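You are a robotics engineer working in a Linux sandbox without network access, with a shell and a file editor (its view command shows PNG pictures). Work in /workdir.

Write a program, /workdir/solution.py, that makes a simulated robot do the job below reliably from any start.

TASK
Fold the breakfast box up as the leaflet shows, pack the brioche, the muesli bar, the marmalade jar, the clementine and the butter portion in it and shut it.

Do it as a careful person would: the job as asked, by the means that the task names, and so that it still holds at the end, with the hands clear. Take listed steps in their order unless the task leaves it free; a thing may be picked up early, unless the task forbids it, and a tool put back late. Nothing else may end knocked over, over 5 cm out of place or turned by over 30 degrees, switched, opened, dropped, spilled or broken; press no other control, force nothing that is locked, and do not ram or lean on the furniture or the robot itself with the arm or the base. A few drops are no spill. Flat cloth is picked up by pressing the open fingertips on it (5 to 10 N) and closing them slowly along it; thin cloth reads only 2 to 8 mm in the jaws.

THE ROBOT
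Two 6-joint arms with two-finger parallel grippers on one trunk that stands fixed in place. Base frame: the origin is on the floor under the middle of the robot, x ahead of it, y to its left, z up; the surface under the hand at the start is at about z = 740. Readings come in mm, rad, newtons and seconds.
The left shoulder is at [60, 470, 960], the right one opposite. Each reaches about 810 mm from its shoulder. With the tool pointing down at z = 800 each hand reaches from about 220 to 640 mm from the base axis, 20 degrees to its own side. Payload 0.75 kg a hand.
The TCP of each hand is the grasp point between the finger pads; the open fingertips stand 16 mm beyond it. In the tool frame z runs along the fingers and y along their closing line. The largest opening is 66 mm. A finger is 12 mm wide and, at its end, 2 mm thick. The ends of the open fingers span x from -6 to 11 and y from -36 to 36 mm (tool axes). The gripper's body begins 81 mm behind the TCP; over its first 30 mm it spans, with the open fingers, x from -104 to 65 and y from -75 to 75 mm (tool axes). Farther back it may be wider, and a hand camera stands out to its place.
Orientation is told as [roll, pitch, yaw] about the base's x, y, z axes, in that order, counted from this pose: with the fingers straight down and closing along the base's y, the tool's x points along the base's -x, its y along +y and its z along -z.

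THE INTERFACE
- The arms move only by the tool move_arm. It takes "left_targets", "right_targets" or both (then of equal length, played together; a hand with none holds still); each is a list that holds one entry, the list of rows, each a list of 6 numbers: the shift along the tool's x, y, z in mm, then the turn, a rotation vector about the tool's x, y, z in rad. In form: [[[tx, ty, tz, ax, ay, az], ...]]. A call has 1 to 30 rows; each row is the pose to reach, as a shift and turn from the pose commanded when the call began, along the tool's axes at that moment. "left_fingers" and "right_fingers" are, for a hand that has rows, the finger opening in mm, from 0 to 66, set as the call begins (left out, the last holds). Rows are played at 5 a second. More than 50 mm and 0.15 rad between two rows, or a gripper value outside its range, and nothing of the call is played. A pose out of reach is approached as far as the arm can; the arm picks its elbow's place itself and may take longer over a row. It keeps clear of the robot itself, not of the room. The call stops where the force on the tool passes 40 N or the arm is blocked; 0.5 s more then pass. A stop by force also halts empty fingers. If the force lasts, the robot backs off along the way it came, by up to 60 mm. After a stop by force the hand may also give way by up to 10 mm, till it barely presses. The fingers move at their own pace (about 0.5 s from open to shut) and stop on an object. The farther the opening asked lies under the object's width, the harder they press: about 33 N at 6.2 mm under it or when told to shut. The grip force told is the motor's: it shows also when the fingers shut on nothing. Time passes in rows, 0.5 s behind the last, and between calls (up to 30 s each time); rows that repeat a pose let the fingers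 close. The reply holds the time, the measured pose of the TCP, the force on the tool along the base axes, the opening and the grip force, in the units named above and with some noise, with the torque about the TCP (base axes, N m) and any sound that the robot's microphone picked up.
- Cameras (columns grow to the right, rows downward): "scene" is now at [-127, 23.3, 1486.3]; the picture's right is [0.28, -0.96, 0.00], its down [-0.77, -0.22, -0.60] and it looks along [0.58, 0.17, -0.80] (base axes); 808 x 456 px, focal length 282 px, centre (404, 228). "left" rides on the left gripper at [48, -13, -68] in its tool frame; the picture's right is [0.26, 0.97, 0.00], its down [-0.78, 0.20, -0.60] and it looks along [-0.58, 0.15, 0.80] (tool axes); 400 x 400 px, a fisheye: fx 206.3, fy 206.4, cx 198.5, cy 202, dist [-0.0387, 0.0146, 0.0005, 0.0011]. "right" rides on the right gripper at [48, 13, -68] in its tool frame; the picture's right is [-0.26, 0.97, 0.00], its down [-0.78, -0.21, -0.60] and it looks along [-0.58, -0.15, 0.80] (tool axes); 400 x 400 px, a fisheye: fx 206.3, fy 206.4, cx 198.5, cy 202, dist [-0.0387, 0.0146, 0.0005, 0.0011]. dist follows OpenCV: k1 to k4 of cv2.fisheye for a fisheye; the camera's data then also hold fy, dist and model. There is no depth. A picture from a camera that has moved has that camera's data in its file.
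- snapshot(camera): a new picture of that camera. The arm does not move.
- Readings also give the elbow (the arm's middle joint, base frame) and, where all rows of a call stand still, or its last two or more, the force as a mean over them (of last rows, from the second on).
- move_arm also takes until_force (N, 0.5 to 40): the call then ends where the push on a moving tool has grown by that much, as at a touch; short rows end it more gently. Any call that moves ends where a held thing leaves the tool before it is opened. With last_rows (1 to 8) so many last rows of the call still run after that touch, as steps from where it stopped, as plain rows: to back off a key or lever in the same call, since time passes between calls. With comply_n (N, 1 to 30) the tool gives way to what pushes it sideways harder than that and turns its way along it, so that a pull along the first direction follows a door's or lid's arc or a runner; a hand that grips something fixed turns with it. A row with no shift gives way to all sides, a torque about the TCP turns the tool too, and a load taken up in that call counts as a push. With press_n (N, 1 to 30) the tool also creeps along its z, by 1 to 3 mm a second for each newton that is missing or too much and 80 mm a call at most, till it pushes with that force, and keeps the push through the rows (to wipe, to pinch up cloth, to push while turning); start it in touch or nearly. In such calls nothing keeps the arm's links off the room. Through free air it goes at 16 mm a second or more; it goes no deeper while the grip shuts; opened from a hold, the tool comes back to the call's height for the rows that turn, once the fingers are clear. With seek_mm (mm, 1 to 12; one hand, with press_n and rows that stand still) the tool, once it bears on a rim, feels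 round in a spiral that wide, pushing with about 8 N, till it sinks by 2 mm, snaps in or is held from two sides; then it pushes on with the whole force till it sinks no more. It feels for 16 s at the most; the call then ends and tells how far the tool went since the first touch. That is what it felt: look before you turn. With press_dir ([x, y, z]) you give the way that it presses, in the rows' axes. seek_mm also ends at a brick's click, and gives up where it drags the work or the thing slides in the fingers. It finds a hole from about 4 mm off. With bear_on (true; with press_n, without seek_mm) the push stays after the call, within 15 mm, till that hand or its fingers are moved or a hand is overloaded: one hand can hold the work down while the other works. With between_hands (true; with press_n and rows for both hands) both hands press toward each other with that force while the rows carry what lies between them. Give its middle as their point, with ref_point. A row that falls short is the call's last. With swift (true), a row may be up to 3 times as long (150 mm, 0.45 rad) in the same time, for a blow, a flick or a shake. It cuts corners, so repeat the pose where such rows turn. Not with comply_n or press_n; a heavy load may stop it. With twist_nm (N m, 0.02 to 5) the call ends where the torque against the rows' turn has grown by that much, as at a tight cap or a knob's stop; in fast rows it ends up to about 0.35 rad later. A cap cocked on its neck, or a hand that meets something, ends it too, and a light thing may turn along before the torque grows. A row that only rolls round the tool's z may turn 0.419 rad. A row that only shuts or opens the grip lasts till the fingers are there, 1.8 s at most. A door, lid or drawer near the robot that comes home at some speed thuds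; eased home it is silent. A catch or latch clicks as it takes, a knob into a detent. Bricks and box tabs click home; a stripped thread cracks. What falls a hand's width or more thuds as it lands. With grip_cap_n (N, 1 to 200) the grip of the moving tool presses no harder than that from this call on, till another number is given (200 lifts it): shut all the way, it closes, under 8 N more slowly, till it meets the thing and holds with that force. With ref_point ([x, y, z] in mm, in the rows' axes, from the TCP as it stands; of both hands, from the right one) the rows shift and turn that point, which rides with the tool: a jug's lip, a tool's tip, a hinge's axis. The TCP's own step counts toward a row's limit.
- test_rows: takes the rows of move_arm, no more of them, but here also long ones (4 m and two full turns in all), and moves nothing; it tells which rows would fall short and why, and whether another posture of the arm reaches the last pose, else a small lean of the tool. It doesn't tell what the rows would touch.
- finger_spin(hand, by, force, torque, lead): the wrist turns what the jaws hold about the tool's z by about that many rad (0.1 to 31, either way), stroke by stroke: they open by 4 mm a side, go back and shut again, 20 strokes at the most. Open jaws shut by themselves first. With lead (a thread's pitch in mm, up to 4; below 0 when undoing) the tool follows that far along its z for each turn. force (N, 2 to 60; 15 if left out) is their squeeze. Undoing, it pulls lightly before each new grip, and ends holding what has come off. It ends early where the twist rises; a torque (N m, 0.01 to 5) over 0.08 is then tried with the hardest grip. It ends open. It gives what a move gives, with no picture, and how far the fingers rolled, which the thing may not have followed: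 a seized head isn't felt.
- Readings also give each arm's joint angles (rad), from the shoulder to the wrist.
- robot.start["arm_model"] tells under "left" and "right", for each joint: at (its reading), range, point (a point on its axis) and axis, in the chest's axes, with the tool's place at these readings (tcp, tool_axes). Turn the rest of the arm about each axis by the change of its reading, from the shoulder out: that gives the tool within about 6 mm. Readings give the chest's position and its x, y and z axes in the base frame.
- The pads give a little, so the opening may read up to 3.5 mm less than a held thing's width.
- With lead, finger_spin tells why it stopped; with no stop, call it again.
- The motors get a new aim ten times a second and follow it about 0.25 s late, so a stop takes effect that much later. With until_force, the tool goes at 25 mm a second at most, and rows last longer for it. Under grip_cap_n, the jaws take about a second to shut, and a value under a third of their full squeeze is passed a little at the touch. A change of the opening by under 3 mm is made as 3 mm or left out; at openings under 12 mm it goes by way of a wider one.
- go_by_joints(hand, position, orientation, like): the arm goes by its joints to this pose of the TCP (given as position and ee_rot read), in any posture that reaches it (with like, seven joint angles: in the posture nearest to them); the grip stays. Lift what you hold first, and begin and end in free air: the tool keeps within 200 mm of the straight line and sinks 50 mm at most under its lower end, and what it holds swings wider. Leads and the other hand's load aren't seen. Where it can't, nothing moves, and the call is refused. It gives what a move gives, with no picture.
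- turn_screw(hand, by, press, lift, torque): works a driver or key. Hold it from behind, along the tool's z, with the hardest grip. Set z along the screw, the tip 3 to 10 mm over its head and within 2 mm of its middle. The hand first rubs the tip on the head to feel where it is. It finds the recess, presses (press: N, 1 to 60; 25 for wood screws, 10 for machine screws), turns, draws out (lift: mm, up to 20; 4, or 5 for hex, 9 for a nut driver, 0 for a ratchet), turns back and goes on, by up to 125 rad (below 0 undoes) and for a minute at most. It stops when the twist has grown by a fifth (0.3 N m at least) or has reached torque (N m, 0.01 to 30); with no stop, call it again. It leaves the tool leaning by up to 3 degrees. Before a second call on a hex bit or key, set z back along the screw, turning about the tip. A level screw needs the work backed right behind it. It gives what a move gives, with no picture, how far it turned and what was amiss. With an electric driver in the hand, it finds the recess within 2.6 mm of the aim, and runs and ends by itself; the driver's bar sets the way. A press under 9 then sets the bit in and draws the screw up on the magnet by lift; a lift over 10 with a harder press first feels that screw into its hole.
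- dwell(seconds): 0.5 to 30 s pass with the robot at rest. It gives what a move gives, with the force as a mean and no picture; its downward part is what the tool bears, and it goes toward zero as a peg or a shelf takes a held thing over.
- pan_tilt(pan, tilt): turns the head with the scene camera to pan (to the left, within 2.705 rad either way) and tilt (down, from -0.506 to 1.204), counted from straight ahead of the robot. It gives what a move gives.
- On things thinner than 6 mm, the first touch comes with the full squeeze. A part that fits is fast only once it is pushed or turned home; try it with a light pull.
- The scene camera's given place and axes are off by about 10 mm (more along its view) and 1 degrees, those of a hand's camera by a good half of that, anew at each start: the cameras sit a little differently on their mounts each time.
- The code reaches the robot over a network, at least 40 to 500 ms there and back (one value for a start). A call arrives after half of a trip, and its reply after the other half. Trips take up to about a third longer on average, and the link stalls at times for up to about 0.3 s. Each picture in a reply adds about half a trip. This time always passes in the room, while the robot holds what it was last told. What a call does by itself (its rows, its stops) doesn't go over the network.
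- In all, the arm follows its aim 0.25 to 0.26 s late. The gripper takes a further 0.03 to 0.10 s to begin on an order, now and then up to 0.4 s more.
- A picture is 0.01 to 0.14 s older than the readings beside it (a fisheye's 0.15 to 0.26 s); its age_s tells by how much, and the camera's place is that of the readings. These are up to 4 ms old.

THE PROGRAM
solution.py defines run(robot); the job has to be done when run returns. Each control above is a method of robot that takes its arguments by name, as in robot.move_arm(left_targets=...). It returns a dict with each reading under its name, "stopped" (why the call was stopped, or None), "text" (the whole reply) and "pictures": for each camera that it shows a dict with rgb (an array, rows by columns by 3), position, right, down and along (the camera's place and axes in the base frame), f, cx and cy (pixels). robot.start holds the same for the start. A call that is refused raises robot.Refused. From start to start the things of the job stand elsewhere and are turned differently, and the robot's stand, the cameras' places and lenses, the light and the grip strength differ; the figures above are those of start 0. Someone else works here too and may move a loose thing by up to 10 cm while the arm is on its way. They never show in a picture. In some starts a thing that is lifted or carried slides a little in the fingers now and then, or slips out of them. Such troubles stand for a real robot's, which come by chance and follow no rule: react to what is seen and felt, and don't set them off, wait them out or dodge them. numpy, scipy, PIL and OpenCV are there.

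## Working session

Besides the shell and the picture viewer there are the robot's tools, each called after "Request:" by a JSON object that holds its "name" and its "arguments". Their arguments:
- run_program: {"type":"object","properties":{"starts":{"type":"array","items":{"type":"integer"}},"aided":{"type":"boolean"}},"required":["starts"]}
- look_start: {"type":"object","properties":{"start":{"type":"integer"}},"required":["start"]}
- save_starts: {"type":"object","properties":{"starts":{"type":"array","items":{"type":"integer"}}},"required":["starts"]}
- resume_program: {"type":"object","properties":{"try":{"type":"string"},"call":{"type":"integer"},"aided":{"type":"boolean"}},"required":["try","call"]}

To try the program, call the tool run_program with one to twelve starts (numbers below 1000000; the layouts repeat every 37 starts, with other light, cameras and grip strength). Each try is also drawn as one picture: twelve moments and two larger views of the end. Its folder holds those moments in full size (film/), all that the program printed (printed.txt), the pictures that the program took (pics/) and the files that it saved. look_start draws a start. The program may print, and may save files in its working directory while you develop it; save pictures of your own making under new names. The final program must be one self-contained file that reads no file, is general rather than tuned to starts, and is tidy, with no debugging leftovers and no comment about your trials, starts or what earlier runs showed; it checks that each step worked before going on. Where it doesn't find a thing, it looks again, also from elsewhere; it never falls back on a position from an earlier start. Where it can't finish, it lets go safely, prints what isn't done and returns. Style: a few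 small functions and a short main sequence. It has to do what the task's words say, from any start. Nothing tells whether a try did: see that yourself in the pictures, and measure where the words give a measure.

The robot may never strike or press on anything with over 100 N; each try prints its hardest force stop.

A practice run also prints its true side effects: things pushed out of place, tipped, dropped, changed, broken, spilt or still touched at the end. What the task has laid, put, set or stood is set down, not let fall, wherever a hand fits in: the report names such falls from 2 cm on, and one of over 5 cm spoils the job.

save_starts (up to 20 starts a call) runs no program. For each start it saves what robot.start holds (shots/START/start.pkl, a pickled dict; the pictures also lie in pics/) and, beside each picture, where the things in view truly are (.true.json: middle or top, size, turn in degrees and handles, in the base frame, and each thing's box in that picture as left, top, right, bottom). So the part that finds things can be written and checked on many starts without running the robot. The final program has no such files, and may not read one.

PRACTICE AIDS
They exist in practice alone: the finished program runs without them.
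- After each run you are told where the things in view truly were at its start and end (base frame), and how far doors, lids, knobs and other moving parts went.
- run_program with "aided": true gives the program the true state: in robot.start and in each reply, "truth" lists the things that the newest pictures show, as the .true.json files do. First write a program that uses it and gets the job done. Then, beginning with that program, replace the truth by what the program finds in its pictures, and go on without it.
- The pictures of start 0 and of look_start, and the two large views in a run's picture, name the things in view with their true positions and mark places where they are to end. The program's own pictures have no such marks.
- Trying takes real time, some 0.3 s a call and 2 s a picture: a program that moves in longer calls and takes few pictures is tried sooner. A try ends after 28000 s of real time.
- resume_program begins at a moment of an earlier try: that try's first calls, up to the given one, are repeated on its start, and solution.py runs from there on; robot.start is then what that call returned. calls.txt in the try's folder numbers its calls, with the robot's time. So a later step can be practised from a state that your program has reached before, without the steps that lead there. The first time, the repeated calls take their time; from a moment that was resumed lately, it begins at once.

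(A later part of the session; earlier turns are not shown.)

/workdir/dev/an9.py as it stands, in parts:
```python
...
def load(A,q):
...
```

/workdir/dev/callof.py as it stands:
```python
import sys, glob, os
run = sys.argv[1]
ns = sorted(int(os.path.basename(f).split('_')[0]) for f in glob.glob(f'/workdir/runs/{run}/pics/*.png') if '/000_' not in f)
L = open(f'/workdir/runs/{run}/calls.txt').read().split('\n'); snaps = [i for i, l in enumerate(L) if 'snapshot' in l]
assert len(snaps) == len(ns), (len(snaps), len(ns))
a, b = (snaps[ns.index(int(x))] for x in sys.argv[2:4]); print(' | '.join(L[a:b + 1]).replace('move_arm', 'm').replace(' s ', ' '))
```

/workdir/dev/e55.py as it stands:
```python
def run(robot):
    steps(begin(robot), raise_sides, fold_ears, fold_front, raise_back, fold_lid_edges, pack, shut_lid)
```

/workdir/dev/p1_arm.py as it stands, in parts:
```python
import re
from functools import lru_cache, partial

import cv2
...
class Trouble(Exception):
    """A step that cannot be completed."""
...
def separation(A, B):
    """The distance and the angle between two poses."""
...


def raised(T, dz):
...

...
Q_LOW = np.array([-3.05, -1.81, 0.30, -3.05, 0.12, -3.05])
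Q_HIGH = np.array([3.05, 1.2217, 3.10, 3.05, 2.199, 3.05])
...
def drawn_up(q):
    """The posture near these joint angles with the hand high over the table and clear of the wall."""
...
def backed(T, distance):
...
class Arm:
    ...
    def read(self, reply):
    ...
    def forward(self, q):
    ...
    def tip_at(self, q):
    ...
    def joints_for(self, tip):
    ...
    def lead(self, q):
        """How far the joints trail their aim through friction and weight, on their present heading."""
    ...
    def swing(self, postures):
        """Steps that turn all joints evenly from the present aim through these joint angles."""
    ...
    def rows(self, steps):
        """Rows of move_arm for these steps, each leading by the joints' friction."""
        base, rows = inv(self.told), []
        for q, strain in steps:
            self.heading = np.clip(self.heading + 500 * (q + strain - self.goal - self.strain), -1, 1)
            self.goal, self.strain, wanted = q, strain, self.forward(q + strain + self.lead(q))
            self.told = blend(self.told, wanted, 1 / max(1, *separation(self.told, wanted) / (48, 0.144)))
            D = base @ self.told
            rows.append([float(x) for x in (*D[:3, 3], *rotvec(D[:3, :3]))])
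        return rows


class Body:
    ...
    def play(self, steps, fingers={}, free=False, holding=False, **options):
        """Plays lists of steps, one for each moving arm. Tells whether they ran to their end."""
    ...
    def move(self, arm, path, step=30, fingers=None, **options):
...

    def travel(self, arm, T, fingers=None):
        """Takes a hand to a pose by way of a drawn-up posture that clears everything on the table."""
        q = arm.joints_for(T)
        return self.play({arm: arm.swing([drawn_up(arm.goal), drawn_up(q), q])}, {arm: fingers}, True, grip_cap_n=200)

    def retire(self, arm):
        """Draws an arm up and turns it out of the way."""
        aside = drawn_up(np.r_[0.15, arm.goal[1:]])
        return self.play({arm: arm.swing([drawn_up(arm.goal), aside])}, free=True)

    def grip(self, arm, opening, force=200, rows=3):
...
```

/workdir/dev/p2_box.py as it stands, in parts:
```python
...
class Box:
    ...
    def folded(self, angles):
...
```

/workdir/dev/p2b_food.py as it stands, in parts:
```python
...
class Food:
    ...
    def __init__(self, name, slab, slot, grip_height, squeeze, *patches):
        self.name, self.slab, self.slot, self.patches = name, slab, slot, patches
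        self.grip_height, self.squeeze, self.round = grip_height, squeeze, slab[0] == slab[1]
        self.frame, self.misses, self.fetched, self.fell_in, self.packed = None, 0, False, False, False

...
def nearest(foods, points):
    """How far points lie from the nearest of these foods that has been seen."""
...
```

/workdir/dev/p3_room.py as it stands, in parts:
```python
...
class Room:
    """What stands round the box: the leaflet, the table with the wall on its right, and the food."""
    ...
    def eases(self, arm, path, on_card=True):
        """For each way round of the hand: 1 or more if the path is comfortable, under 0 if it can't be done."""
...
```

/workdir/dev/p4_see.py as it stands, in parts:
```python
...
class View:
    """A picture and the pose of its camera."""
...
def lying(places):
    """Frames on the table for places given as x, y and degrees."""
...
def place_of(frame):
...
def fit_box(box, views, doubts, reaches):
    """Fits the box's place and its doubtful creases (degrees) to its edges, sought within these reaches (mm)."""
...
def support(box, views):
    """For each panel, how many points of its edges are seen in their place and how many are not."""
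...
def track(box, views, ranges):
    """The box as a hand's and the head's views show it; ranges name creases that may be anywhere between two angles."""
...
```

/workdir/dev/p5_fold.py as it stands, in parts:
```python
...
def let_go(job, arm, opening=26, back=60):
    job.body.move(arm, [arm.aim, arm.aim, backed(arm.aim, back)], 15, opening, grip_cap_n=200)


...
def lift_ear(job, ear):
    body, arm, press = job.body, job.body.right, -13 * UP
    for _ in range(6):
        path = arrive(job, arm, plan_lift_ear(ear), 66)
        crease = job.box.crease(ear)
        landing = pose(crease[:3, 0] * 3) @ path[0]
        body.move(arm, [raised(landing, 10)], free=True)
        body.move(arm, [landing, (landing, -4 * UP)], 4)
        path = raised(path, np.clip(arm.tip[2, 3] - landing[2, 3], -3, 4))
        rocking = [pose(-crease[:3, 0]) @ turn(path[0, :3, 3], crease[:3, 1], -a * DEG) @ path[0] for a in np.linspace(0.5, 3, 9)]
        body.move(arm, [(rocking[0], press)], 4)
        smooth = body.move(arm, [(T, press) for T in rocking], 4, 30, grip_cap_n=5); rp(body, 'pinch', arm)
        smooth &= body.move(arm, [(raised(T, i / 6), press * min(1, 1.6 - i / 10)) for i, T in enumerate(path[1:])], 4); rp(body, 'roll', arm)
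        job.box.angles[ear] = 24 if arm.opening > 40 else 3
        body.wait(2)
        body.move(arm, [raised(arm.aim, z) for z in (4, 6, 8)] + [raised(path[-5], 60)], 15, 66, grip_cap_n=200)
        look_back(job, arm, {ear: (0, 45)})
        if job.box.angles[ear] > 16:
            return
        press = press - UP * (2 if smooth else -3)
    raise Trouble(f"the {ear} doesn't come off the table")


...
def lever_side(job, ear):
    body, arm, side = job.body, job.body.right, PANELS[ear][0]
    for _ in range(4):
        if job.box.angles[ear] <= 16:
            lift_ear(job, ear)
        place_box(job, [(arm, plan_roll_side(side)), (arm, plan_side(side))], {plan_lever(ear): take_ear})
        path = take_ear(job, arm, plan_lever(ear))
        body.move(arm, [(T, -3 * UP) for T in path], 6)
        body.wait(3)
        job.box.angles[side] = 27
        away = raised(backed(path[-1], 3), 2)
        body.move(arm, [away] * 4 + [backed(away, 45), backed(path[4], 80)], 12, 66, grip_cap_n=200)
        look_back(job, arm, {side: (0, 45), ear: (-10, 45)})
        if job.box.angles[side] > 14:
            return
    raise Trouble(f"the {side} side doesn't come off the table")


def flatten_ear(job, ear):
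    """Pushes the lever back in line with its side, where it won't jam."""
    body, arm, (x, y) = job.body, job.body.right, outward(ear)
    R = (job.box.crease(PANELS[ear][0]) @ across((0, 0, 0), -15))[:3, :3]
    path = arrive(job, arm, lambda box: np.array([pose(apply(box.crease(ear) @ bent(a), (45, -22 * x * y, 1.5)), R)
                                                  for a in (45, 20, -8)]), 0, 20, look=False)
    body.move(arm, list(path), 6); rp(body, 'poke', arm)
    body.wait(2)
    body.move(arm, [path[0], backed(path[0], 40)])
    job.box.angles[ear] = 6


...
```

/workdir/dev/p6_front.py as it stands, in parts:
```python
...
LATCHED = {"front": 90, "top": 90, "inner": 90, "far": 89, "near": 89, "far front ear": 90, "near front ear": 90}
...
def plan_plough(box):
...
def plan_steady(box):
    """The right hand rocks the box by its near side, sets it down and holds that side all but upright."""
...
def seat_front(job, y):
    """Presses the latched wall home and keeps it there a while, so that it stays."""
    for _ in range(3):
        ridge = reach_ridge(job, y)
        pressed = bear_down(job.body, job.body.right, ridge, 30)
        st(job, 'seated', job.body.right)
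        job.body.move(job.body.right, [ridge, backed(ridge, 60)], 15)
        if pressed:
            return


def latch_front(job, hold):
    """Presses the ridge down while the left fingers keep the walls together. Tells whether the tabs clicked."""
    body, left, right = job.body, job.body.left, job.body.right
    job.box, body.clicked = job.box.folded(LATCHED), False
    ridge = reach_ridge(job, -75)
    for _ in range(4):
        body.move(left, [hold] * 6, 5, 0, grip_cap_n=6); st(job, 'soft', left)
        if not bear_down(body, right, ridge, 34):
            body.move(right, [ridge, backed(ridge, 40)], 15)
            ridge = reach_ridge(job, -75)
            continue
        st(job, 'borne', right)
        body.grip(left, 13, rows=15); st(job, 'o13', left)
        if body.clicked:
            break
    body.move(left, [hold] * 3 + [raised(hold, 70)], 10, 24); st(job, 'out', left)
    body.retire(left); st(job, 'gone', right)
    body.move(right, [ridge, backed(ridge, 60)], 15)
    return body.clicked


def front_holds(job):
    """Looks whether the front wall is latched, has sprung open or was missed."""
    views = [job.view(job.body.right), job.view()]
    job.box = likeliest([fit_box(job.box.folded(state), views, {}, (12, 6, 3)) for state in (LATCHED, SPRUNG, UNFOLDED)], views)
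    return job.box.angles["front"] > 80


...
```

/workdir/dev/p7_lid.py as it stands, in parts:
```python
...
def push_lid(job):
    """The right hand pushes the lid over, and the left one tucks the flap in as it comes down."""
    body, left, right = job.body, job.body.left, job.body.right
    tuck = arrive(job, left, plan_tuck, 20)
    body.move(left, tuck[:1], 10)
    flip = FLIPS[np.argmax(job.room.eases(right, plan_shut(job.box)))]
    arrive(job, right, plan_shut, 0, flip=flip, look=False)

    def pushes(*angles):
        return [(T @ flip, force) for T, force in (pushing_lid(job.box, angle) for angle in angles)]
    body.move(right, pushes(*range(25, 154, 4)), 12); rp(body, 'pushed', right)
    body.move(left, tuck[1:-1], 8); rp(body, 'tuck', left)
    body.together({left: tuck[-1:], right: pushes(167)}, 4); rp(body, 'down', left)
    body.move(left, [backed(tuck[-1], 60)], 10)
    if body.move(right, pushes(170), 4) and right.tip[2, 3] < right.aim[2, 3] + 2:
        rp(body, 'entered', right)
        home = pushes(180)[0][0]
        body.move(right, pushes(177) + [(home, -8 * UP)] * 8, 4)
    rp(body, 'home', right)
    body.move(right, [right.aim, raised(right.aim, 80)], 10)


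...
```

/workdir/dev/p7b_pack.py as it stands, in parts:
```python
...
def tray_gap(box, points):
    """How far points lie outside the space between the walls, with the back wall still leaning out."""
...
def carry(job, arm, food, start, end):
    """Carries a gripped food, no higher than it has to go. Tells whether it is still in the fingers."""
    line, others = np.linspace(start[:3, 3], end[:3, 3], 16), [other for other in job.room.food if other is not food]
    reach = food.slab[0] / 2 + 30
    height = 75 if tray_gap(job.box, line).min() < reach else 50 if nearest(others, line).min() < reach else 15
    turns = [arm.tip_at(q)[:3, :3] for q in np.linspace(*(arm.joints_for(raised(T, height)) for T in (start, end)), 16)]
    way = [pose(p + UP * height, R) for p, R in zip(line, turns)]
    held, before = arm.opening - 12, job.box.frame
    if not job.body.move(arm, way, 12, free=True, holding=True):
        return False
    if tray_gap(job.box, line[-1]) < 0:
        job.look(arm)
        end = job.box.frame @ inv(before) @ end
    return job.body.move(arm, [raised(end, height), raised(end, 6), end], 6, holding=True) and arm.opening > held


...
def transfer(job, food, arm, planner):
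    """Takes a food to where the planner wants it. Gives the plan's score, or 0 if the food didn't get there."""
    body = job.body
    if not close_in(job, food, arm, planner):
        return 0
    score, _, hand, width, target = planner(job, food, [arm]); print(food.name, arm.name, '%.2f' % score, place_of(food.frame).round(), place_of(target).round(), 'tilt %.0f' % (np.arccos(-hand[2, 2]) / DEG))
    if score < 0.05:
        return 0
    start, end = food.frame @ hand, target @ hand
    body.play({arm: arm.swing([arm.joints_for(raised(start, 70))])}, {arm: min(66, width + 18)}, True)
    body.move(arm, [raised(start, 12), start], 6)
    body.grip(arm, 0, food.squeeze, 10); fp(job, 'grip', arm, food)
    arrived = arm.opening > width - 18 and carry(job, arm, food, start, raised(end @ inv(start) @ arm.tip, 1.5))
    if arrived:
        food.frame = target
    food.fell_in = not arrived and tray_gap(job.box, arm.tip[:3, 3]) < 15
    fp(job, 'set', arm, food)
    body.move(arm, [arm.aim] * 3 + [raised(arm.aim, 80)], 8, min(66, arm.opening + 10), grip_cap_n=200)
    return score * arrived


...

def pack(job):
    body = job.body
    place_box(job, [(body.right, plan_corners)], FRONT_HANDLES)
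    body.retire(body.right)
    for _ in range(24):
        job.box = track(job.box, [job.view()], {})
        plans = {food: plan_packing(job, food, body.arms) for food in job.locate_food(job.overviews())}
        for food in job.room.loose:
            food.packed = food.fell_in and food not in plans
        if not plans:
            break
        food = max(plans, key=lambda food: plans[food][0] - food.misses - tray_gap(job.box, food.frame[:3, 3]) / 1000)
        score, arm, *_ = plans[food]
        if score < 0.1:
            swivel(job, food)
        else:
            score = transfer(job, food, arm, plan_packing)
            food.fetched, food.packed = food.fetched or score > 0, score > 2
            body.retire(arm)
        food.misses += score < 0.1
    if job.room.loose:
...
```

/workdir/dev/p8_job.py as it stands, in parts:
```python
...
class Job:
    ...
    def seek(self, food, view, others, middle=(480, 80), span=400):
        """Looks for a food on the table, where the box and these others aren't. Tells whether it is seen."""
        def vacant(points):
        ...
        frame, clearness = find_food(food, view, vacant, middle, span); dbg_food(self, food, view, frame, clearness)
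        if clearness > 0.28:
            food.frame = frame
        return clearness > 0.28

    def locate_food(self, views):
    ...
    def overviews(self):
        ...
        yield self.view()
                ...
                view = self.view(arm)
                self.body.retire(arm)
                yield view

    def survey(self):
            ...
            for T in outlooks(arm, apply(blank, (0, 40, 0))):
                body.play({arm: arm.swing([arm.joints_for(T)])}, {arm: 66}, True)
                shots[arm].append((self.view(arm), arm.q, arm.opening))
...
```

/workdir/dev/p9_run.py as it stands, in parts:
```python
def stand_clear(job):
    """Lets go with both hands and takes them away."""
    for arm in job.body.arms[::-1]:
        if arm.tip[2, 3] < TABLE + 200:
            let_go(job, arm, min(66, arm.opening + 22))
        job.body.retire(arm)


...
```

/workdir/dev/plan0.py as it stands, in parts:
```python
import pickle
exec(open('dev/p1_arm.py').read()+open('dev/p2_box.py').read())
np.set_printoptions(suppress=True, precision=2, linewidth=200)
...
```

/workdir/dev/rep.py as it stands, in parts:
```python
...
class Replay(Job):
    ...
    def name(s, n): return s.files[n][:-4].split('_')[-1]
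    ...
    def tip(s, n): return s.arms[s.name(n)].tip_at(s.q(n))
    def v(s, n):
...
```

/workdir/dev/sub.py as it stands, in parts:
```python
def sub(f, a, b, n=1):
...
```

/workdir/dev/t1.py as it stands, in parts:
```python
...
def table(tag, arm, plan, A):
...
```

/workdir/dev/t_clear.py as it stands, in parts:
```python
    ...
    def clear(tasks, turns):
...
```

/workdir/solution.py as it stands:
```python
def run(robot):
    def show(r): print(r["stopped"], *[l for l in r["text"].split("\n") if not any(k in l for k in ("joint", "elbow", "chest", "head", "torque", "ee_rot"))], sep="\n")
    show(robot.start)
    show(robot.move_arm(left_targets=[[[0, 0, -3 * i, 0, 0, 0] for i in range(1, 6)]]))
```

Request:
{"name": "resume_program", "arguments": {"try": "123_start89", "call": 350}}

```text
start 89: the program ran to its end; ended at 783 s after 1 calls; force stops 1, the hardest at 40 N; side effects: bb box roll is still touched; picture: runs/126_start89/film.png
truly, at the start (base frame, mm): breakfast box middle [354.0, -222.0, 741.0], turned 152.0 degrees; brioche middle [377.0, 75.0, 757.0], turned -137.0 degrees; breakfast box inside top [353.0, -223.0, 743.0], turned 152.0 degrees; muesli bar middle [452.0, 243.0, 749.0], turned -176.0 degrees; marmalade jar middle [551.0, 125.0, 760.0], turned 99.0 degrees; clementine middle [481.0, 157.0, 759.0], turned 93.0 degrees; butter portion middle [280.0, 189.0, 748.0], turned 55.0 degrees; breakfast box right side middle [239.0, -160.0, 741.0], turned to 0.0 degrees (shut 90.0, open 0.0); breakfast box right front ear middle [297.0, -52.0, 741.0], turned to -0.0 degrees (shut 90.0, open 0.0); breakfast box front wall middle [413.0, -111.0, 741.0], turned to -0.0 degrees (shut 90.0, open 0.0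); breakfast box wall top middle [429.0, -83.0, 741.0], turned to -0.0 degrees (shut 90.0, open 0.0); breakfast box inner wall middle [444.0, -55.0, 741.0], turned to -0.0 degrees (shut 90.0, open 0.0); breakfast box right back ear middle [180.0, -268.0, 741.0], turned to 0.0 degrees (shut 90.0, open 0.0); breakfast box back wall middle [294.0, -333.0, 741.0], turned to -0.0 degrees (shut 90.0, open 0.0); breakfast box left side middle [469.0, -284.0, 741.0], turned to 0.0 degrees (shut 90.0, open 0.0); breakfast box left front ear middle [527.0, -176.0, 741.0], turned to -0.0 degrees (shut 90.0, open 0.0)
truly, at the end (base frame, mm): breakfast box middle [420.0, -138.0, 742.0], turned -174.0 degrees; brioche middle [331.0, 303.0, 757.0], turned 1.0 degrees; breakfast box inside top [421.0, -140.0, 743.0], turned -174.0 degrees; muesli bar middle [452.0, 243.0, 749.0], turned -176.0 degrees; marmalade jar middle [551.0, 125.0, 760.0], turned 99.0 degrees; clementine middle [481.0, 157.0, 759.0], turned 93.0 degrees; butter portion middle [280.0, 189.0, 748.0], turned 55.0 degrees; breakfast box right front ear middle [338.0, -54.0, 771.0], turned to 89.6 degrees (shut 90.0, open 0.0); breakfast box left front ear middle [482.0, -37.0, 771.0], turned to 89.6 degrees (shut 90.0, open 0.0); breakfast box wall top middle [410.0, -45.0, 800.0], turned to 81.2 degrees (shut 90.0, open 0.0); breakfast box inner wall middle [410.0, -49.0, 772.0], turned to 98.0 degrees (shut 90.0, open 0.0); breakfast box front wall middle [410.0, -42.0, 771.0], turned to 89.7 degrees (shut 90.0, open 0.0); breakfast box left side middle [522.0, -127.0, 771.0], turned to 88.8 degrees (shut 90.0, open 0.0); breakfast box right side middle [319.0, -150.0, 771.0], turned to 88.8 degrees (shut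 90.0, open 0.0); breakfast box left back ear middle [503.0, -225.0, 771.0], turned to 86.1 degrees (shut 90.0, open 0.0); breakfast box right back ear middle [359.0, -241.0, 771.0], turned to 85.3 degrees (shut 90.0, open 0.0)
truly, parts that move: breakfast box right side turns from 90 (shut) to 0 (open) degrees: 0 at the start, -0.1 to 146.4 on the way, 88.8 at the end; breakfast box right front ear turns from 90 (shut) to 0 (open) degrees: -0 at the start, -25.2 to 149.3 on the way, 89.6 at the end; breakfast box front wall turns from 90 (shut) to 0 (open) degrees: -0 at the start, -2.3 to 90.6 on the way, 89.7 at the end; breakfast box wall top turns from 90 (shut) to 0 (open) degrees: -0 at the start, -0.1 to 81.2 on the way, 81.2 at the end; breakfast box inner wall turns from 90 (shut) to 0 (open) degrees: -0 at the start, -0 to 114.1 on the way, 98 at the end; breakfast box right back ear turns from 90 (shut) to 0 (open) degrees: 0 at the start, -24 to 149.6 on the way, 85.3 at the end; breakfast box back wall turns from 90 (shut) to 0 (open) degrees: -0 at the start, -0.7 to 1.7 on the way, -0 at the end; breakfast box left side turns from 90 (shut) to 0 (open) degrees: 0 at the start, -0.1 to 146.6 on the way, 88.8 at the end
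None
time_s: 782.0
left_position: [363.2, -55.1, 794.6]
left_contact_force: [-0.1, 0.6, -3.6]
left_opening: 23.9
left_finger_force: 0.2
left hand out of reach, approached as far as the arm can: row 4 (row 4: the arm would meet the other arm; short by 7.0 mm and 0.017 rad)
right_position: [482.1, -38.9, 818.7]
right_contact_force: [-5.5, -5.9, 21.2]
right_opening: 29.8
right_finger_force: 0.0
stops so far: 1, the hardest at 40 N
None
time_s: 783.0
left_position: [363.2, -54.8, 794.6]
left_contact_force: [0.7, -2.5, -4.3]
left_opening: 23.9
left_finger_force: 0.1
left hand out of reach, approached as far as the arm can: row 2 (row 2: the arm would meet the other arm; short by 4.0 mm and 0.0 rad)
right_position: [482.1, -38.9, 818.7]
right_contact_force: [-5.1, -4.8, 20.3]
right_opening: 29.8
right_finger_force: 0.0
stops so far: 1, the hardest at 40 N
```

```bash
cd /workdir; ./final; grep -h -A1 '!!' runs/11[149]_*/log.txt runs/122_*/log.txt | grep -v '^--' | sed 's/hand out of reach, approached as far as the arm can/OOR/; s/(1 is at the shoulder)//' | cut -c1-120 | paste -sd' ' | sed 's/  !!/\n/g' | cut -c1-150 | head -70
```

```text
 stopped in row 14 (left hand): the held thing left the tool; the commanded pose is now the measured one set hand[-12.  15.  42.] box[160. 135.  20.] 
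 right OOR: row 5 (row 5: the arm can't take that pose from this posture; short by 12.0 mm and 0.087 rad)   look 199 box[357, -144, 742] -37 t0 nearFE
 right OOR: row 1 (row 1: joint 2 at its end ; short by 21.0 mm and 0.017 rad)   look 337 box[360, -205, 742] -1 t0  ERR [-0.4  0.   0.2] {'far front 
 left OOR: row 6 (row 6: joint 2 at its end ; short by 3.0 mm and 0.035 rad) 40 out [ 8. 33.] in [-32.  36.] o40 e [0. 0. 0.] F [-0.  -0.  -0.7] box [
 left OOR: row 1 (row 1: joint 2 at its end ; short by 3.0 mm and 0.017 rad) 28 out [ 1. 29.] in [-26.  30.] o27 e [0. 0. 0.] F [-0.  -0.  -0.7] box [
 left OOR: row 1 (row 1: joint 2 at its end ; short by 6.0 mm and 0.017 rad) full out [ 0. 29.] in [-9. 29.] o9 e [0. 0. 0.] F [-0.  -0.  -0.7] box [ 
 stopped in row 6 (left hand): the held thing left the tool; the commanded pose is now the measured one set hand[-15.  -0.   9.] box[177. 295.  17.] y
 stopped in row 6 (right hand): the held thing left the tool; the commanded pose is now the measured one set hand[ 1. 10. 59.] box[-58. 258.   9.] yaw
 stopped in row 10 (right hand): the force on the tool passed its limit at 40 N (the readings are from after the sto rolled e[1 0 2] F[-1 -2 14] o40 b
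 stopped in row 11 (right hand): the held thing left the tool; the commanded pose is now the measured one set hand[13. 24. 70.] box[-37. 199.   8.] ya
 stopped in row 6 (right hand): the force on the tool passed its limit at 49 N (the readings are from after the stop pinch e[0 0 0] F[-1  0  6] o59 bo
 right OOR: row 1 (row 1: the arm would meet the other arm; short by 7.0 mm and 0.017 rad) bear 27 e[0 0 0] F[-4 -2 28] o29 box[422, -139, 742] 6 t0  
 left OOR: row 4 (row 4: the arm would meet the other arm; short by 7.0 mm and 0.017 rad) out out [ 8. 30.] in [-16.  31.] o24 e [0. 0. 0.] F [ 0.  -0
 stopped in row 2 (right hand): the force on the tool passed its limit at 40 N (the readings are from after the stop bear 35 e[0 0 0] F[-9 -9 -1] o30 
 right OOR: row 1 (row 1: joint 2 at its end ; short by 6.0 mm and 0.017 rad) 
 stopped in row 4 (right hand): the force on the tool passed its limit at 40 N (the readings are from after the stop   food 612 brio S 0.63 [ 599.6 -5
 right OOR: row 1 (row 1: joint 2 at its end ; short by 11.0 mm and 0.017 rad)   food 617 brio S 0.63 [ 599.1 -560.9  -83.6] 
 right OOR: row 1 (row 1: joint 2 at its end ; short by 12.0 mm and 0.017 rad) 
 stopped in row 4 (right hand): the force on the tool passed its limit at 40 N (the readings are from after the stop   food 622 brio S 0.64 [ 599.1 -5
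 right OOR: row 1 (row 1: joint 2 at its end ; short by 21.0 mm and 0.035 rad) 
 stopped in row 3 (right hand): the force on the tool passed its limit at 40 N (the readings are from after the stop   food 627 brio S 0.64 [ 599.6 -5
 right OOR: row 1 (row 1: joint 2 at its end ; short by 11.0 mm and 0.017 rad)   food 632 brio S 0.63 [ 598.6 -561.3  -83.6] 
 right OOR: row 16 (row 16: joint 2 at its end ; short by 10.0 mm and 0.0 rad) 
 right OOR: row 9 (row 9: joint 2 at its end ; short by 4.0 mm and 0.0 rad)   food 637 brio S 0.63 [ 599.1 -560.4  -84.4] 
 right OOR: row 2 (row 2: joint 2 at its end ; short by 4.0 mm and 0.0 rad)   food 642 brio S 0.64 [ 599.6 -559.9  -77.7] 
 right OOR: row 1 (row 1: joint 2 at its end ; short by 10.0 mm and 0.017 rad) 
 stopped in row 4 (right hand): the force on the tool passed its limit at 40 N (the readings are from after the stop   food 647 brio S 0.64 [ 599.6 -5
 right OOR: row 1 (row 1: joint 2 at its end ; short by 10.0 mm and 0.017 rad)   food 652 brio S 0.63 [ 599.6 -559.9  -77.7] 
 right OOR: row 1 (row 1: joint 2 at its end ; short by 11.0 mm and 0.017 rad)   food 657 brio S 0.63 [ 599.6 -559.9  -77.7] 
 right OOR: row 2 (row 2: joint 2 at its end ; short by 4.0 mm and 0.0 rad)   food 662 brio S 0.64 [ 599.1 -560.9  -83.6] 
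 right OOR: row 2 (row 2: joint 2 at its end ; short by 5.0 mm and 0.0 rad)   food 667 brio S 0.64 [ 599.6 -559.9  -77.7] 
 right OOR: row 2 (row 2: joint 2 at its end ; short by 4.0 mm and 0.0 rad)   food 672 brio S 0.64 [ 599.6 -559.4  -77. ] 
 right OOR: row 16 (row 16: joint 2 at its end ; short by 10.0 mm and 0.0 rad) 
 right OOR: row 11 (row 11: joint 2 at its end ; short by 5.0 mm and 0.0 rad)   food 677 brio S 0.64 [ 599.6 -559.9  -77.7] 
 right OOR: row 1 (row 1: joint 2 at its end ; short by 8.0 mm and 0.017 rad)   food 682 brio S 0.63 [ 599.6 -559.4  -76.2] 
 right OOR: row 1 (row 1: joint 2 at its end ; short by 7.0 mm and 0.017 rad) 
 stopped in row 3 (right hand): the force on the tool passed its limit at 40 N (the readings are from after the stop   food 687 brio S 0.63 [ 600.1 -5
 right OOR: row 1 (row 1: joint 2 at its end ; short by 32.0 mm and 0.052 rad) 
 stopped in row 3 (right hand): the force on the tool passed its limit at 40 N (the readings are from after the stop   food 692 brio S 0.63 [ 599.1 -5
 right OOR: row 1 (row 1: joint 2 at its end ; short by 22.0 mm and 0.035 rad) 
 stopped in row 4 (right hand): the force on the tool passed its limit at 40 N (the readings are from after the stop Traceback (most recent call last)
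 stopped in row 8 (right hand): the held thing left the tool; the commanded pose is now the measured one set hand[-1.  4. 71.] box[-65. 209.  20.] yaw
 stopped in row 10 (right hand): the force on the tool passed its limit at 40 N (the readings are from after the sto rolled e[0 1 0] F[-9 -7 16] o50 b
 stopped in row 21 (right hand): the arm was blocked (hand on the other arm); the commanded pose is now the measured over e[0 0 0] F[-1  1  0] o2 box[
 right OOR: row 2 (row 2: joint 6 at its end ; short by 14.0 mm and 0.035 rad)   look 336 box[338, -199, 742] -19 t0  ERR [ 1.6 -1.2  0.2] {'near back
 right OOR: row 1 (row 1: the arm would meet the robot's body; short by 14.0 mm and 0.017 rad)   look 343 box[338, -199, 742] -19 t0  ERR [ 1.6 -1.1  
 right OOR: row 1 (row 1: the arm would meet the robot's body; short by 11.0 mm and 0.017 rad) Traceback (most recent call last): 
 right OOR: row 7 (row 7: the arm would meet the robot's body; short by 29.0 mm and 0.105 rad)   look 464 box[420, -156, 741] -15 t0 flap=1 lid=-4  ER
 right OOR: row 1 (row 1: the arm would meet the robot's body; short by 15.0 mm and 0.035 rad) no card e[0 0 0] F[ 2 -4 -3] o32 box[420, -156, 741] -1
 right OOR: row 1 (row 1: the arm would meet the robot's body; short by 3.0 mm and 0.017 rad)   look 469 box[420, -156, 741] -15 t0  ERR [2.8 5.  0.2]
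 right OOR: row 28 (row 28: the arm would meet the robot's body; short by 25.0 mm and 0.087 rad)   look 473 box[420, -156, 741] -15 t0  ERR [2.  3.5 0
 right OOR: row 1 (row 1: the arm would meet the robot's body; short by 16.0 mm and 0.052 rad) no card e[0 0 0] F[ 0 -2  3] o32 box[420, -156, 741] -1
 right OOR: row 26 (row 26: the arm would meet the robot's body; short by 7.0 mm and 0.017 rad)   look 482 box[420, -156, 741] -15 t0  ERR [ 0.6 -1.1 
 right OOR: row 1 (row 1: the arm would meet the robot's body; short by 16.0 mm and 0.035 rad) no card e[0 0 0] F[ 2 -4 -3] o32 box[420, -156, 741] -1
 right OOR: row 28 (row 28: the arm would meet the robot's body; short by 11.0 mm and 0.035 rad)   look 504 box[420, -155, 741] -15 t0 inner=98  ERR [
 right OOR: row 1 (row 1: the arm would meet the robot's body; short by 14.0 mm and 0.035 rad) no card e[0 0 0] F[ 2 -4 -3] o32 box[420, -155, 741] -1
 right OOR: row 26 (row 26: the arm would meet the robot's body; short by 13.0 mm and 0.035 rad)   look 513 box[420, -155, 741] -15 t0  ERR [1.5 0.8 0
 right OOR: row 1 (row 1: the arm would meet the robot's body; short by 14.0 mm and 0.035 rad) no card e[0 0 0] F[ 2 -3 -2] o32 box[420, -155, 741] -1
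 right OOR: row 26 (row 26: the arm would meet the robot's body; short by 7.0 mm and 0.017 rad)   look 522 box[420, -155, 741] -15 t0  ERR [ 0.2 -2.7 
 right OOR: row 1 (row 1: the arm would meet the robot's body; short by 16.0 mm and 0.035 rad) no card e[0 0 0] F[ 1 -4 -3] o32 box[420, -155, 741] -1
 right OOR: row 28 (row 28: the arm would meet the robot's body; short by 7.0 mm and 0.017 rad)   look 544 box[421, -153, 741] -15 t0  ERR [-0.2  0.4 
 right OOR: row 1 (row 1: the arm would meet the robot's body; short by 15.0 mm and 0.035 rad) no card e[0 0 0] F[ 2 -4 -3] o32 box[421, -153, 741] -1
 right OOR: row 26 (row 26: the arm would meet the robot's body; short by 11.0 mm and 0.035 rad)   look 553 box[421, -152, 741] -15 t0  ERR [1.1 2.3 0
 right OOR: row 1 (row 1: the arm would meet the robot's body; short by 16.0 mm and 0.035 rad) no card e[0 0 0] F[ 2 -4 -3] o32 box[421, -152, 741] -1
 right OOR: row 26 (row 26: the arm would meet the robot's body; short by 12.0 mm and 0.035 rad)   look 562 box[421, -152, 741] -15 t0  ERR [-1.2 -3.6
 right OOR: row 1 (row 1: the arm would meet the robot's body; short by 15.0 mm and 0.035 rad) no card e[0 0 0] F[ 1 -4 -4] o32 box[421, -152, 741] -1
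 stopped in row 2 (right hand): the force on the tool passed its limit at 42 N (the readings are from after the stop bear 31 e[0 0 0] F[-5 -4  1] o30 
 stopped in row 3 (right hand): the force on the tool passed its limit at 40 N (the readings are from after the stop bear 30 e[0 0 0] F[1 1 4] o30 box
 stopped in row 3 (right hand): the force on the tool passed its limit at 40 N (the readings are from after the stop bear 27 e[0 0 0] F[-3 -1  3] o30 
```

```bash
cd /workdir; python dev/rep.py <<'E'
j = Replay('123_start83')
b = Box(lying((420, -150, -14))).folded({**UNFOLDED, 'far back ear': 87, 'near back ear': 87})
b = track(b, [j.v(448), j.v(449)], {}); print(place_of(b.frame), b.angles['near'])
V = [j.v(471), j.v(472)]
cs = [fit_box(b.folded(s), V, {}, (12, 6, 3)) for s in (LATCHED, SPRUNG, UNFOLDED)] + [track(b.folded(s), V, {}) for s in (LATCHED, SPRUNG, UNFOLDED)]
for c in cs: print(place_of(c.frame), [[int(x.sum()) for x in support(c, [v])] for v in V])
print(j.room.eases(j.arms['left'], plan_plough(b)), j.room.eases(j.arms['right'], plan_steady(b)), place_of(j.room.leaflet))
E
python dev/callof.py 123_start83 449 471
```

```text
[ 425.3 -141.6  -14.2] 80.89035772224491
[ 431.5 -138.8  -13.7] [[88, 75], [68, 123]]
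[ 429.1 -138.2  -14.7] [[76, 77], [70, 196]]
[ 428.3 -136.8  -14.8] [[76, 65], [111, 154]]
[ 444.7 -138.8  -13.8] [[72, 83], [256, 39]]
[ 444.8 -138.4  -13.8] [[75, 78], [241, 112]]
[ 444.7 -138.3  -13.8] [[87, 77], [332, 14]]
[ 1.5 -3.4] [-3.7  0.6] [ 548.9 -314.4    0.7]
420 960.1 snapshot | 421 962.0 m | 422 963.0 m | 423 964.6 m | 424 971.2 m | 425 974.0 m | 426 975.8 m | 427 977.7 m | 428 984.3 m | 429 989.7 m | 430 992.2 m | 431 994.2 m | 432 996.2 m | 433 998.6 m | 434 1001.1 m | 435 1003.3 m | 436 1005.5 m | 437 1007.5 m | 438 1009.7 m | 439 1015.1 m | 440 1016.1 dwell | 441 1016.2 snapshot
```

```bash
cd /workdir; python dev/rep.py <<'E'
def unpack_view(p): return View(dict(p[0], rgb=cv2.imdecode(p[0]['png'], 1)), p[1])
res = []
def dbg_food(job, food, view, frame, c): res.append('%s %.2f' % (food.name[:2], c) + (str(place_of(frame).round()) if c > .2 else ''))
for run in sorted(glob.glob('runs/122_*') + glob.glob('runs/119_*') + glob.glob('runs/114_*')):
    d = pickle.load(open(run + '/log.pkl', 'rb'))
    if 'end' not in d['marks']: continue
    e = [e for e in d['flog'] if 'dist' not in e['view'][0]][-1]
    j = Job.__new__(Job); j.room = Room(*d['room']); j.box = Box(*e['box']); v = unpack_view(e['view']); res.clear()
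    last = [f for f in j.room.food if f.name == e['name']]; j.seek(last[0], v, []); res.clear()
    for f in j.room.food:
        if f not in last: j.seek(f, v, last)
    print(run[5:], *res)
E
```

```text
114_start19 bu 0.01 cl 0.01 ma 0.00 br 0.25[288. -62. -69.]
114_start20 bu 0.01 cl 0.01 ma 0.06 br 0.24[316. -85. -69.]
114_start21 bu 0.00 cl 0.00 ma 0.01 br 0.17
114_start22 mu 0.00 bu 0.01 cl 0.00 ma 0.03
114_start23 mu 0.00 cl 0.00 ma 0.00 br 0.24[312. -91. -75.]
114_start25 mu 0.00 bu 0.00 cl 0.00 ma 0.02
114_start26 mu 0.00 bu 0.01 cl 0.04 br 0.17
114_start9 mu 0.00 bu 0.00 cl 0.03 br 0.20[312. -97. -72.]
119_start28 mu 0.00 bu 0.00 cl 0.00 ma 0.02
119_start30 mu 0.00 bu 0.00 cl 0.04 br 0.17
119_start32 mu 0.00 bu 0.00 cl 0.04 br 0.34[ 229. -295.   96.]
119_start33 mu 0.00 bu 0.01 ma 0.01 br 0.19
119_start34 mu 0.00 bu 0.00 ma 0.01 br 0.11
119_start35 mu 0.01 bu 0.00 cl 0.05 br 0.31[304. -67.   1.]
119_start7 mu 0.00 bu 0.02 cl 0.04 br 0.27[326. -99. -78.]
122_start37 bu 0.01 cl 0.02 ma 0.01 br 0.21[552. -98.  80.]
122_start38 bu 0.01 cl 0.02 ma 0.01 br 0.24[326. -92. -71.]
122_start41 mu 0.00 bu 0.00 ma 0.00 br 0.20
122_start42 bu 0.01 cl 0.00 ma 0.01 br 0.22[ 554. -103.   84.]
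122_start43 mu 0.00 bu 0.02 cl 0.04 br 0.23[ 507. -256.  -73.]
122_start45 mu 0.00 bu 0.00 cl 0.04 ma 0.03
122_start48 mu 0.00 bu 0.00 cl 0.02 ma 0.01
122_start50 mu 0.00 bu 0.03 ma 0.00 br 0.18
122_start51 mu 0.00 bu 0.00 cl 0.03 br 0.26[325. -97. -79.]
122_start53 bu 0.01 cl 0.04 ma 0.02 br 0.25[290. -67. -71.]
122_start55 bu 0.01 cl 0.02 ma 0.01 br 0.23[ 465. -271.  -84.]
122_start61 mu 0.00 cl 0.02 ma 0.27[268.  56.   0.] br 0.15
```

```bash
cd /workdir; python - <<'E'
import sys; sys.path.insert(0,'dev')
from sub import sub
sub('p1_arm.py', 'import re\n', 'import re\nfrom contextlib import suppress\n')
sub('p1_arm.py', '''            self.goal, self.strain, wanted = q, strain, self.forward(q + strain + self.lead(q))
''', '''            self.goal, self.strain = q, strain
            wanted = self.forward(np.clip(q + strain + self.lead(q), Q_LOW.min(), Q_HIGH - 0.003))
''')
sub('p1_arm.py', '''each leading by the joints' friction."""''', '''each leading by the joints' friction and within their ranges."""''')
sub('p1_arm.py', '''    def travel(self, arm, T, fingers=None):
        """Takes a hand to a pose by way of a drawn-up posture that clears everything on the table."""
        q = arm.joints_for(T)
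        return self.play({arm: arm.swing([drawn_up(arm.goal), drawn_up(q), q])}, {arm: fingers}, True, grip_cap_n=200)

    def retire(self, arm):
        """Draws an arm up and turns it out of the way."""
        aside = drawn_up(np.r_[0.15, arm.goal[1:]])
        return self.play({arm: arm.swing([drawn_up(arm.goal), aside])}, free=True)
''', '''    def swing(self, arm, postures, fingers=None):
        """Takes an arm through these joint angles in free air."""
        done = self.play({arm: arm.swing(postures)}, {arm: fingers}, True, grip_cap_n=200)
        if not done and separation(arm.tip, arm.tip_at(postures[-1]))[0] > 40:
            raise Trouble(f"the {arm.name} arm is held up")

    def travel(self, arm, T, fingers):
        """Takes a hand to a pose by way of a drawn-up posture that clears everything on the table."""
        q = arm.joints_for(T)
        self.swing(arm, [drawn_up(arm.goal), drawn_up(q), q], fingers)

    def retire(self, arm):
        """Draws an arm up and turns it out of the way."""
        self.swing(arm, [drawn_up(arm.goal), drawn_up(np.r_[0.15, arm.goal[1:]])])

    def withdraw(self, arm, path, step=15, fingers=None):
        """Takes a hand away from its work, going on after a stop."""
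        if not any(self.move(arm, way, step, fingers, grip_cap_n=200) for way in (path, path[-1:])):
            raise Trouble(f"the {arm.name} hand doesn't get clear")
''')
sub('p5_fold.py', 'job.body.move(arm, [arm.aim, arm.aim, backed(arm.aim, back)], 15, opening, grip_cap_n=200)', 'job.body.withdraw(arm, [arm.aim, arm.aim, backed(arm.aim, back)], 15, opening)')
sub('p5_fold.py', 'body.move(arm, [raised(arm.aim, z) for z in (4, 6, 8)] + [raised(path[-5], 60)], 15, 66, grip_cap_n=200)', 'body.withdraw(arm, [raised(arm.aim, z) for z in (4, 6, 8)] + [raised(path[-5], 60)], 15, 66)')
sub('p5_fold.py', 'body.move(arm, [away] * 4 + [backed(away, 45), backed(path[4], 80)], 12, 66, grip_cap_n=200)', 'body.withdraw(arm, [away] * 4 + [backed(away, 45), backed(path[4], 80)], 12, 66)')
sub('p5_fold.py', 'body.move(arm, [path[0], backed(path[0], 40)])', 'body.withdraw(arm, [path[0], backed(path[0], 40)], 30)')
sub('p6_front.py', 'job.body.move(job.body.right, [ridge, backed(ridge, 60)], 15)', 'job.body.withdraw(job.body.right, [ridge, backed(ridge, 60)])')
sub('p6_front.py', 'body.move(right, [ridge, backed(ridge, 40)], 15)', 'body.withdraw(right, [ridge, backed(ridge, 40)])')
sub('p6_front.py', 'body.move(right, [ridge, backed(ridge, 60)], 15)', 'body.withdraw(right, [ridge, backed(ridge, 60)])')
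sub('p6_front.py', 'body.move(left, [hold] * 3 + [raised(hold, 70)], 10, 24)', 'body.withdraw(left, [hold] * 3 + [raised(backed(hold, 60), 25)], 10, 24)')
sub('p6_front.py', 'fit_box(job.box.folded(state), views, {}, (12, 6, 3)) for state', 'track(job.box.folded(state), views, {}) for state')
sub('p7_lid.py', 'body.move(left, [backed(tuck[-1], 60)], 10)', 'body.withdraw(left, [backed(tuck[-1], 60)], 10)')
sub('p7_lid.py', 'body.move(right, [right.aim, raised(right.aim, 80)], 10)', 'body.withdraw(right, [right.aim, raised(right.aim, 80)], 10)')
sub('p7b_pack.py', 'body.move(arm, [arm.aim] * 3 + [raised(arm.aim, 80)], 8, min(66, arm.opening + 10), grip_cap_n=200)', 'body.withdraw(arm, [arm.aim] * 3 + [raised(arm.aim, 80)], 8, min(66, arm.opening + 10))')
sub('p7b_pack.py', 'body.play({arm: arm.swing([arm.joints_for(raised(start, 70))])}, {arm: min(66, width + 18)}, True)', 'body.swing(arm, [arm.joints_for(raised(start, 70))], min(66, width + 18))')
sub('p8_job.py', 'body.play({arm: arm.swing([arm.joints_for(T)])}, {arm: 66}, True)', 'body.swing(arm, [arm.joints_for(T)], 66)')
sub('p7b_pack.py', '''    """Carries a gripped food, no higher than it has to go. Tells whether it is still in the fingers."""''', '''    """Carries a gripped food, high enough even if it slides to the fingertips. Tells whether it is still held."""''')
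sub('p7b_pack.py', '''    reach = food.slab[0] / 2 + 30
    height = 75 if tray_gap(job.box, line).min() < reach else 50 if nearest(others, line).min() < reach else 15
''', '''    reach = food.slab[0] / 2 + 30
    obstacle = 68 if tray_gap(job.box, line).min() < reach else 42 if nearest(others, line).min() < reach else 0
    height = max(15, obstacle + food.slab[2] - food.grip_height)
''')
sub('p7b_pack.py', 'food.fell_in = not arrived and tray_gap', 'food.left_in_tray = tray_gap')
sub('p7b_pack.py', 'food.fell_in', 'food.left_in_tray')
sub('p2b_food.py', 'self.fell_in', 'self.left_in_tray')
sub('p7b_pack.py', '''            food.fetched, food.packed = food.fetched or score > 0, score > 2
            body.retire(arm)
''', '''            body.retire(arm)
            food.fetched, food.packed = food.fetched or score > 0, score > 2 and not lies_outside(job, food)
''')
sub('p7b_pack.py', '''def pack(job):''', '''def lies_outside(job, food):
    view = job.view()
    job.box = track(job.box, [view], {})
    return job.seek(food, view, [other for other in job.room.loose if other is not food])


def pack(job):''')
sub('p8_job.py', '''        if clearness > 0.28:
            food.frame = frame
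        return clearness > 0.28
''', '''        seen = clearness > (0.38 if food.left_in_tray else 0.28)
        if seen:
            food.frame = frame
        return seen
''')
sub('p9_run.py', '''    for arm in job.body.arms[::-1]:
        if arm.tip[2, 3] < TABLE + 200:
            let_go(job, arm, min(66, arm.opening + 22))
        job.body.retire(arm)
''', '''    for arm in job.body.arms[::-1] * 2:
        with suppress(Trouble, job.body.robot.Refused):
            if arm.tip[2, 3] < TABLE + 200:
                let_go(job, arm, min(66, arm.opening + 22))
            job.body.retire(arm)
''')
sub('p9_run.py', '"""Lets go with both hands and takes them away."""', '"""Lets go with both hands and takes them away, twice over in case one is in the other\'s way."""')
E
python dev/rep.py <<'E'
def dbg_food(job, food, view, frame, c): print(food.name, round(c, 2), place_of(frame))
j = Replay('123_start64')
j.box = Box(lying((440, -160, -3))).folded({**LATCHED, 'far back ear': 87, 'near back ear': 87, 'back': 33, 'far wing': 89, 'near wing': 89, 'flap': 79})
j.view = lambda: j.v(546)
for f in j.room.food: lies_outside(j, f)
E
```

```text
muesli bar 0.36 [661.5 131.5 -23. ]
butter portion 0.55 [455.4 147.4  55.6]
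clementine 0.79 [560.4 224.    0. ]
marmalade jar 0.84 [ 512.3 -175.7    0. ]
brioche 0.58 [432.3 238.9 -12.6]
```

```bash
cd /workdir; ./mk dev/e55.py; python -c "import ast;ast.parse(open('solution.py').read())"; cat brief
```

```text
#!/bin/sh
cd /workdir; date +%T; for d in $(ls -d runs/${1}_*); do echo "#### $d $(grep '^==' $d/log.txt | awk '{printf "%s:%s ", substr($2,1,9), $(NF-1)}')"; grep -E 'ERR|!!|Error|Trouble|^home' $d/log.txt | sed -E 's/box\[.* ERR/ERR/' | cut -c1-${2:-130} | head -${3:-12}; done
```

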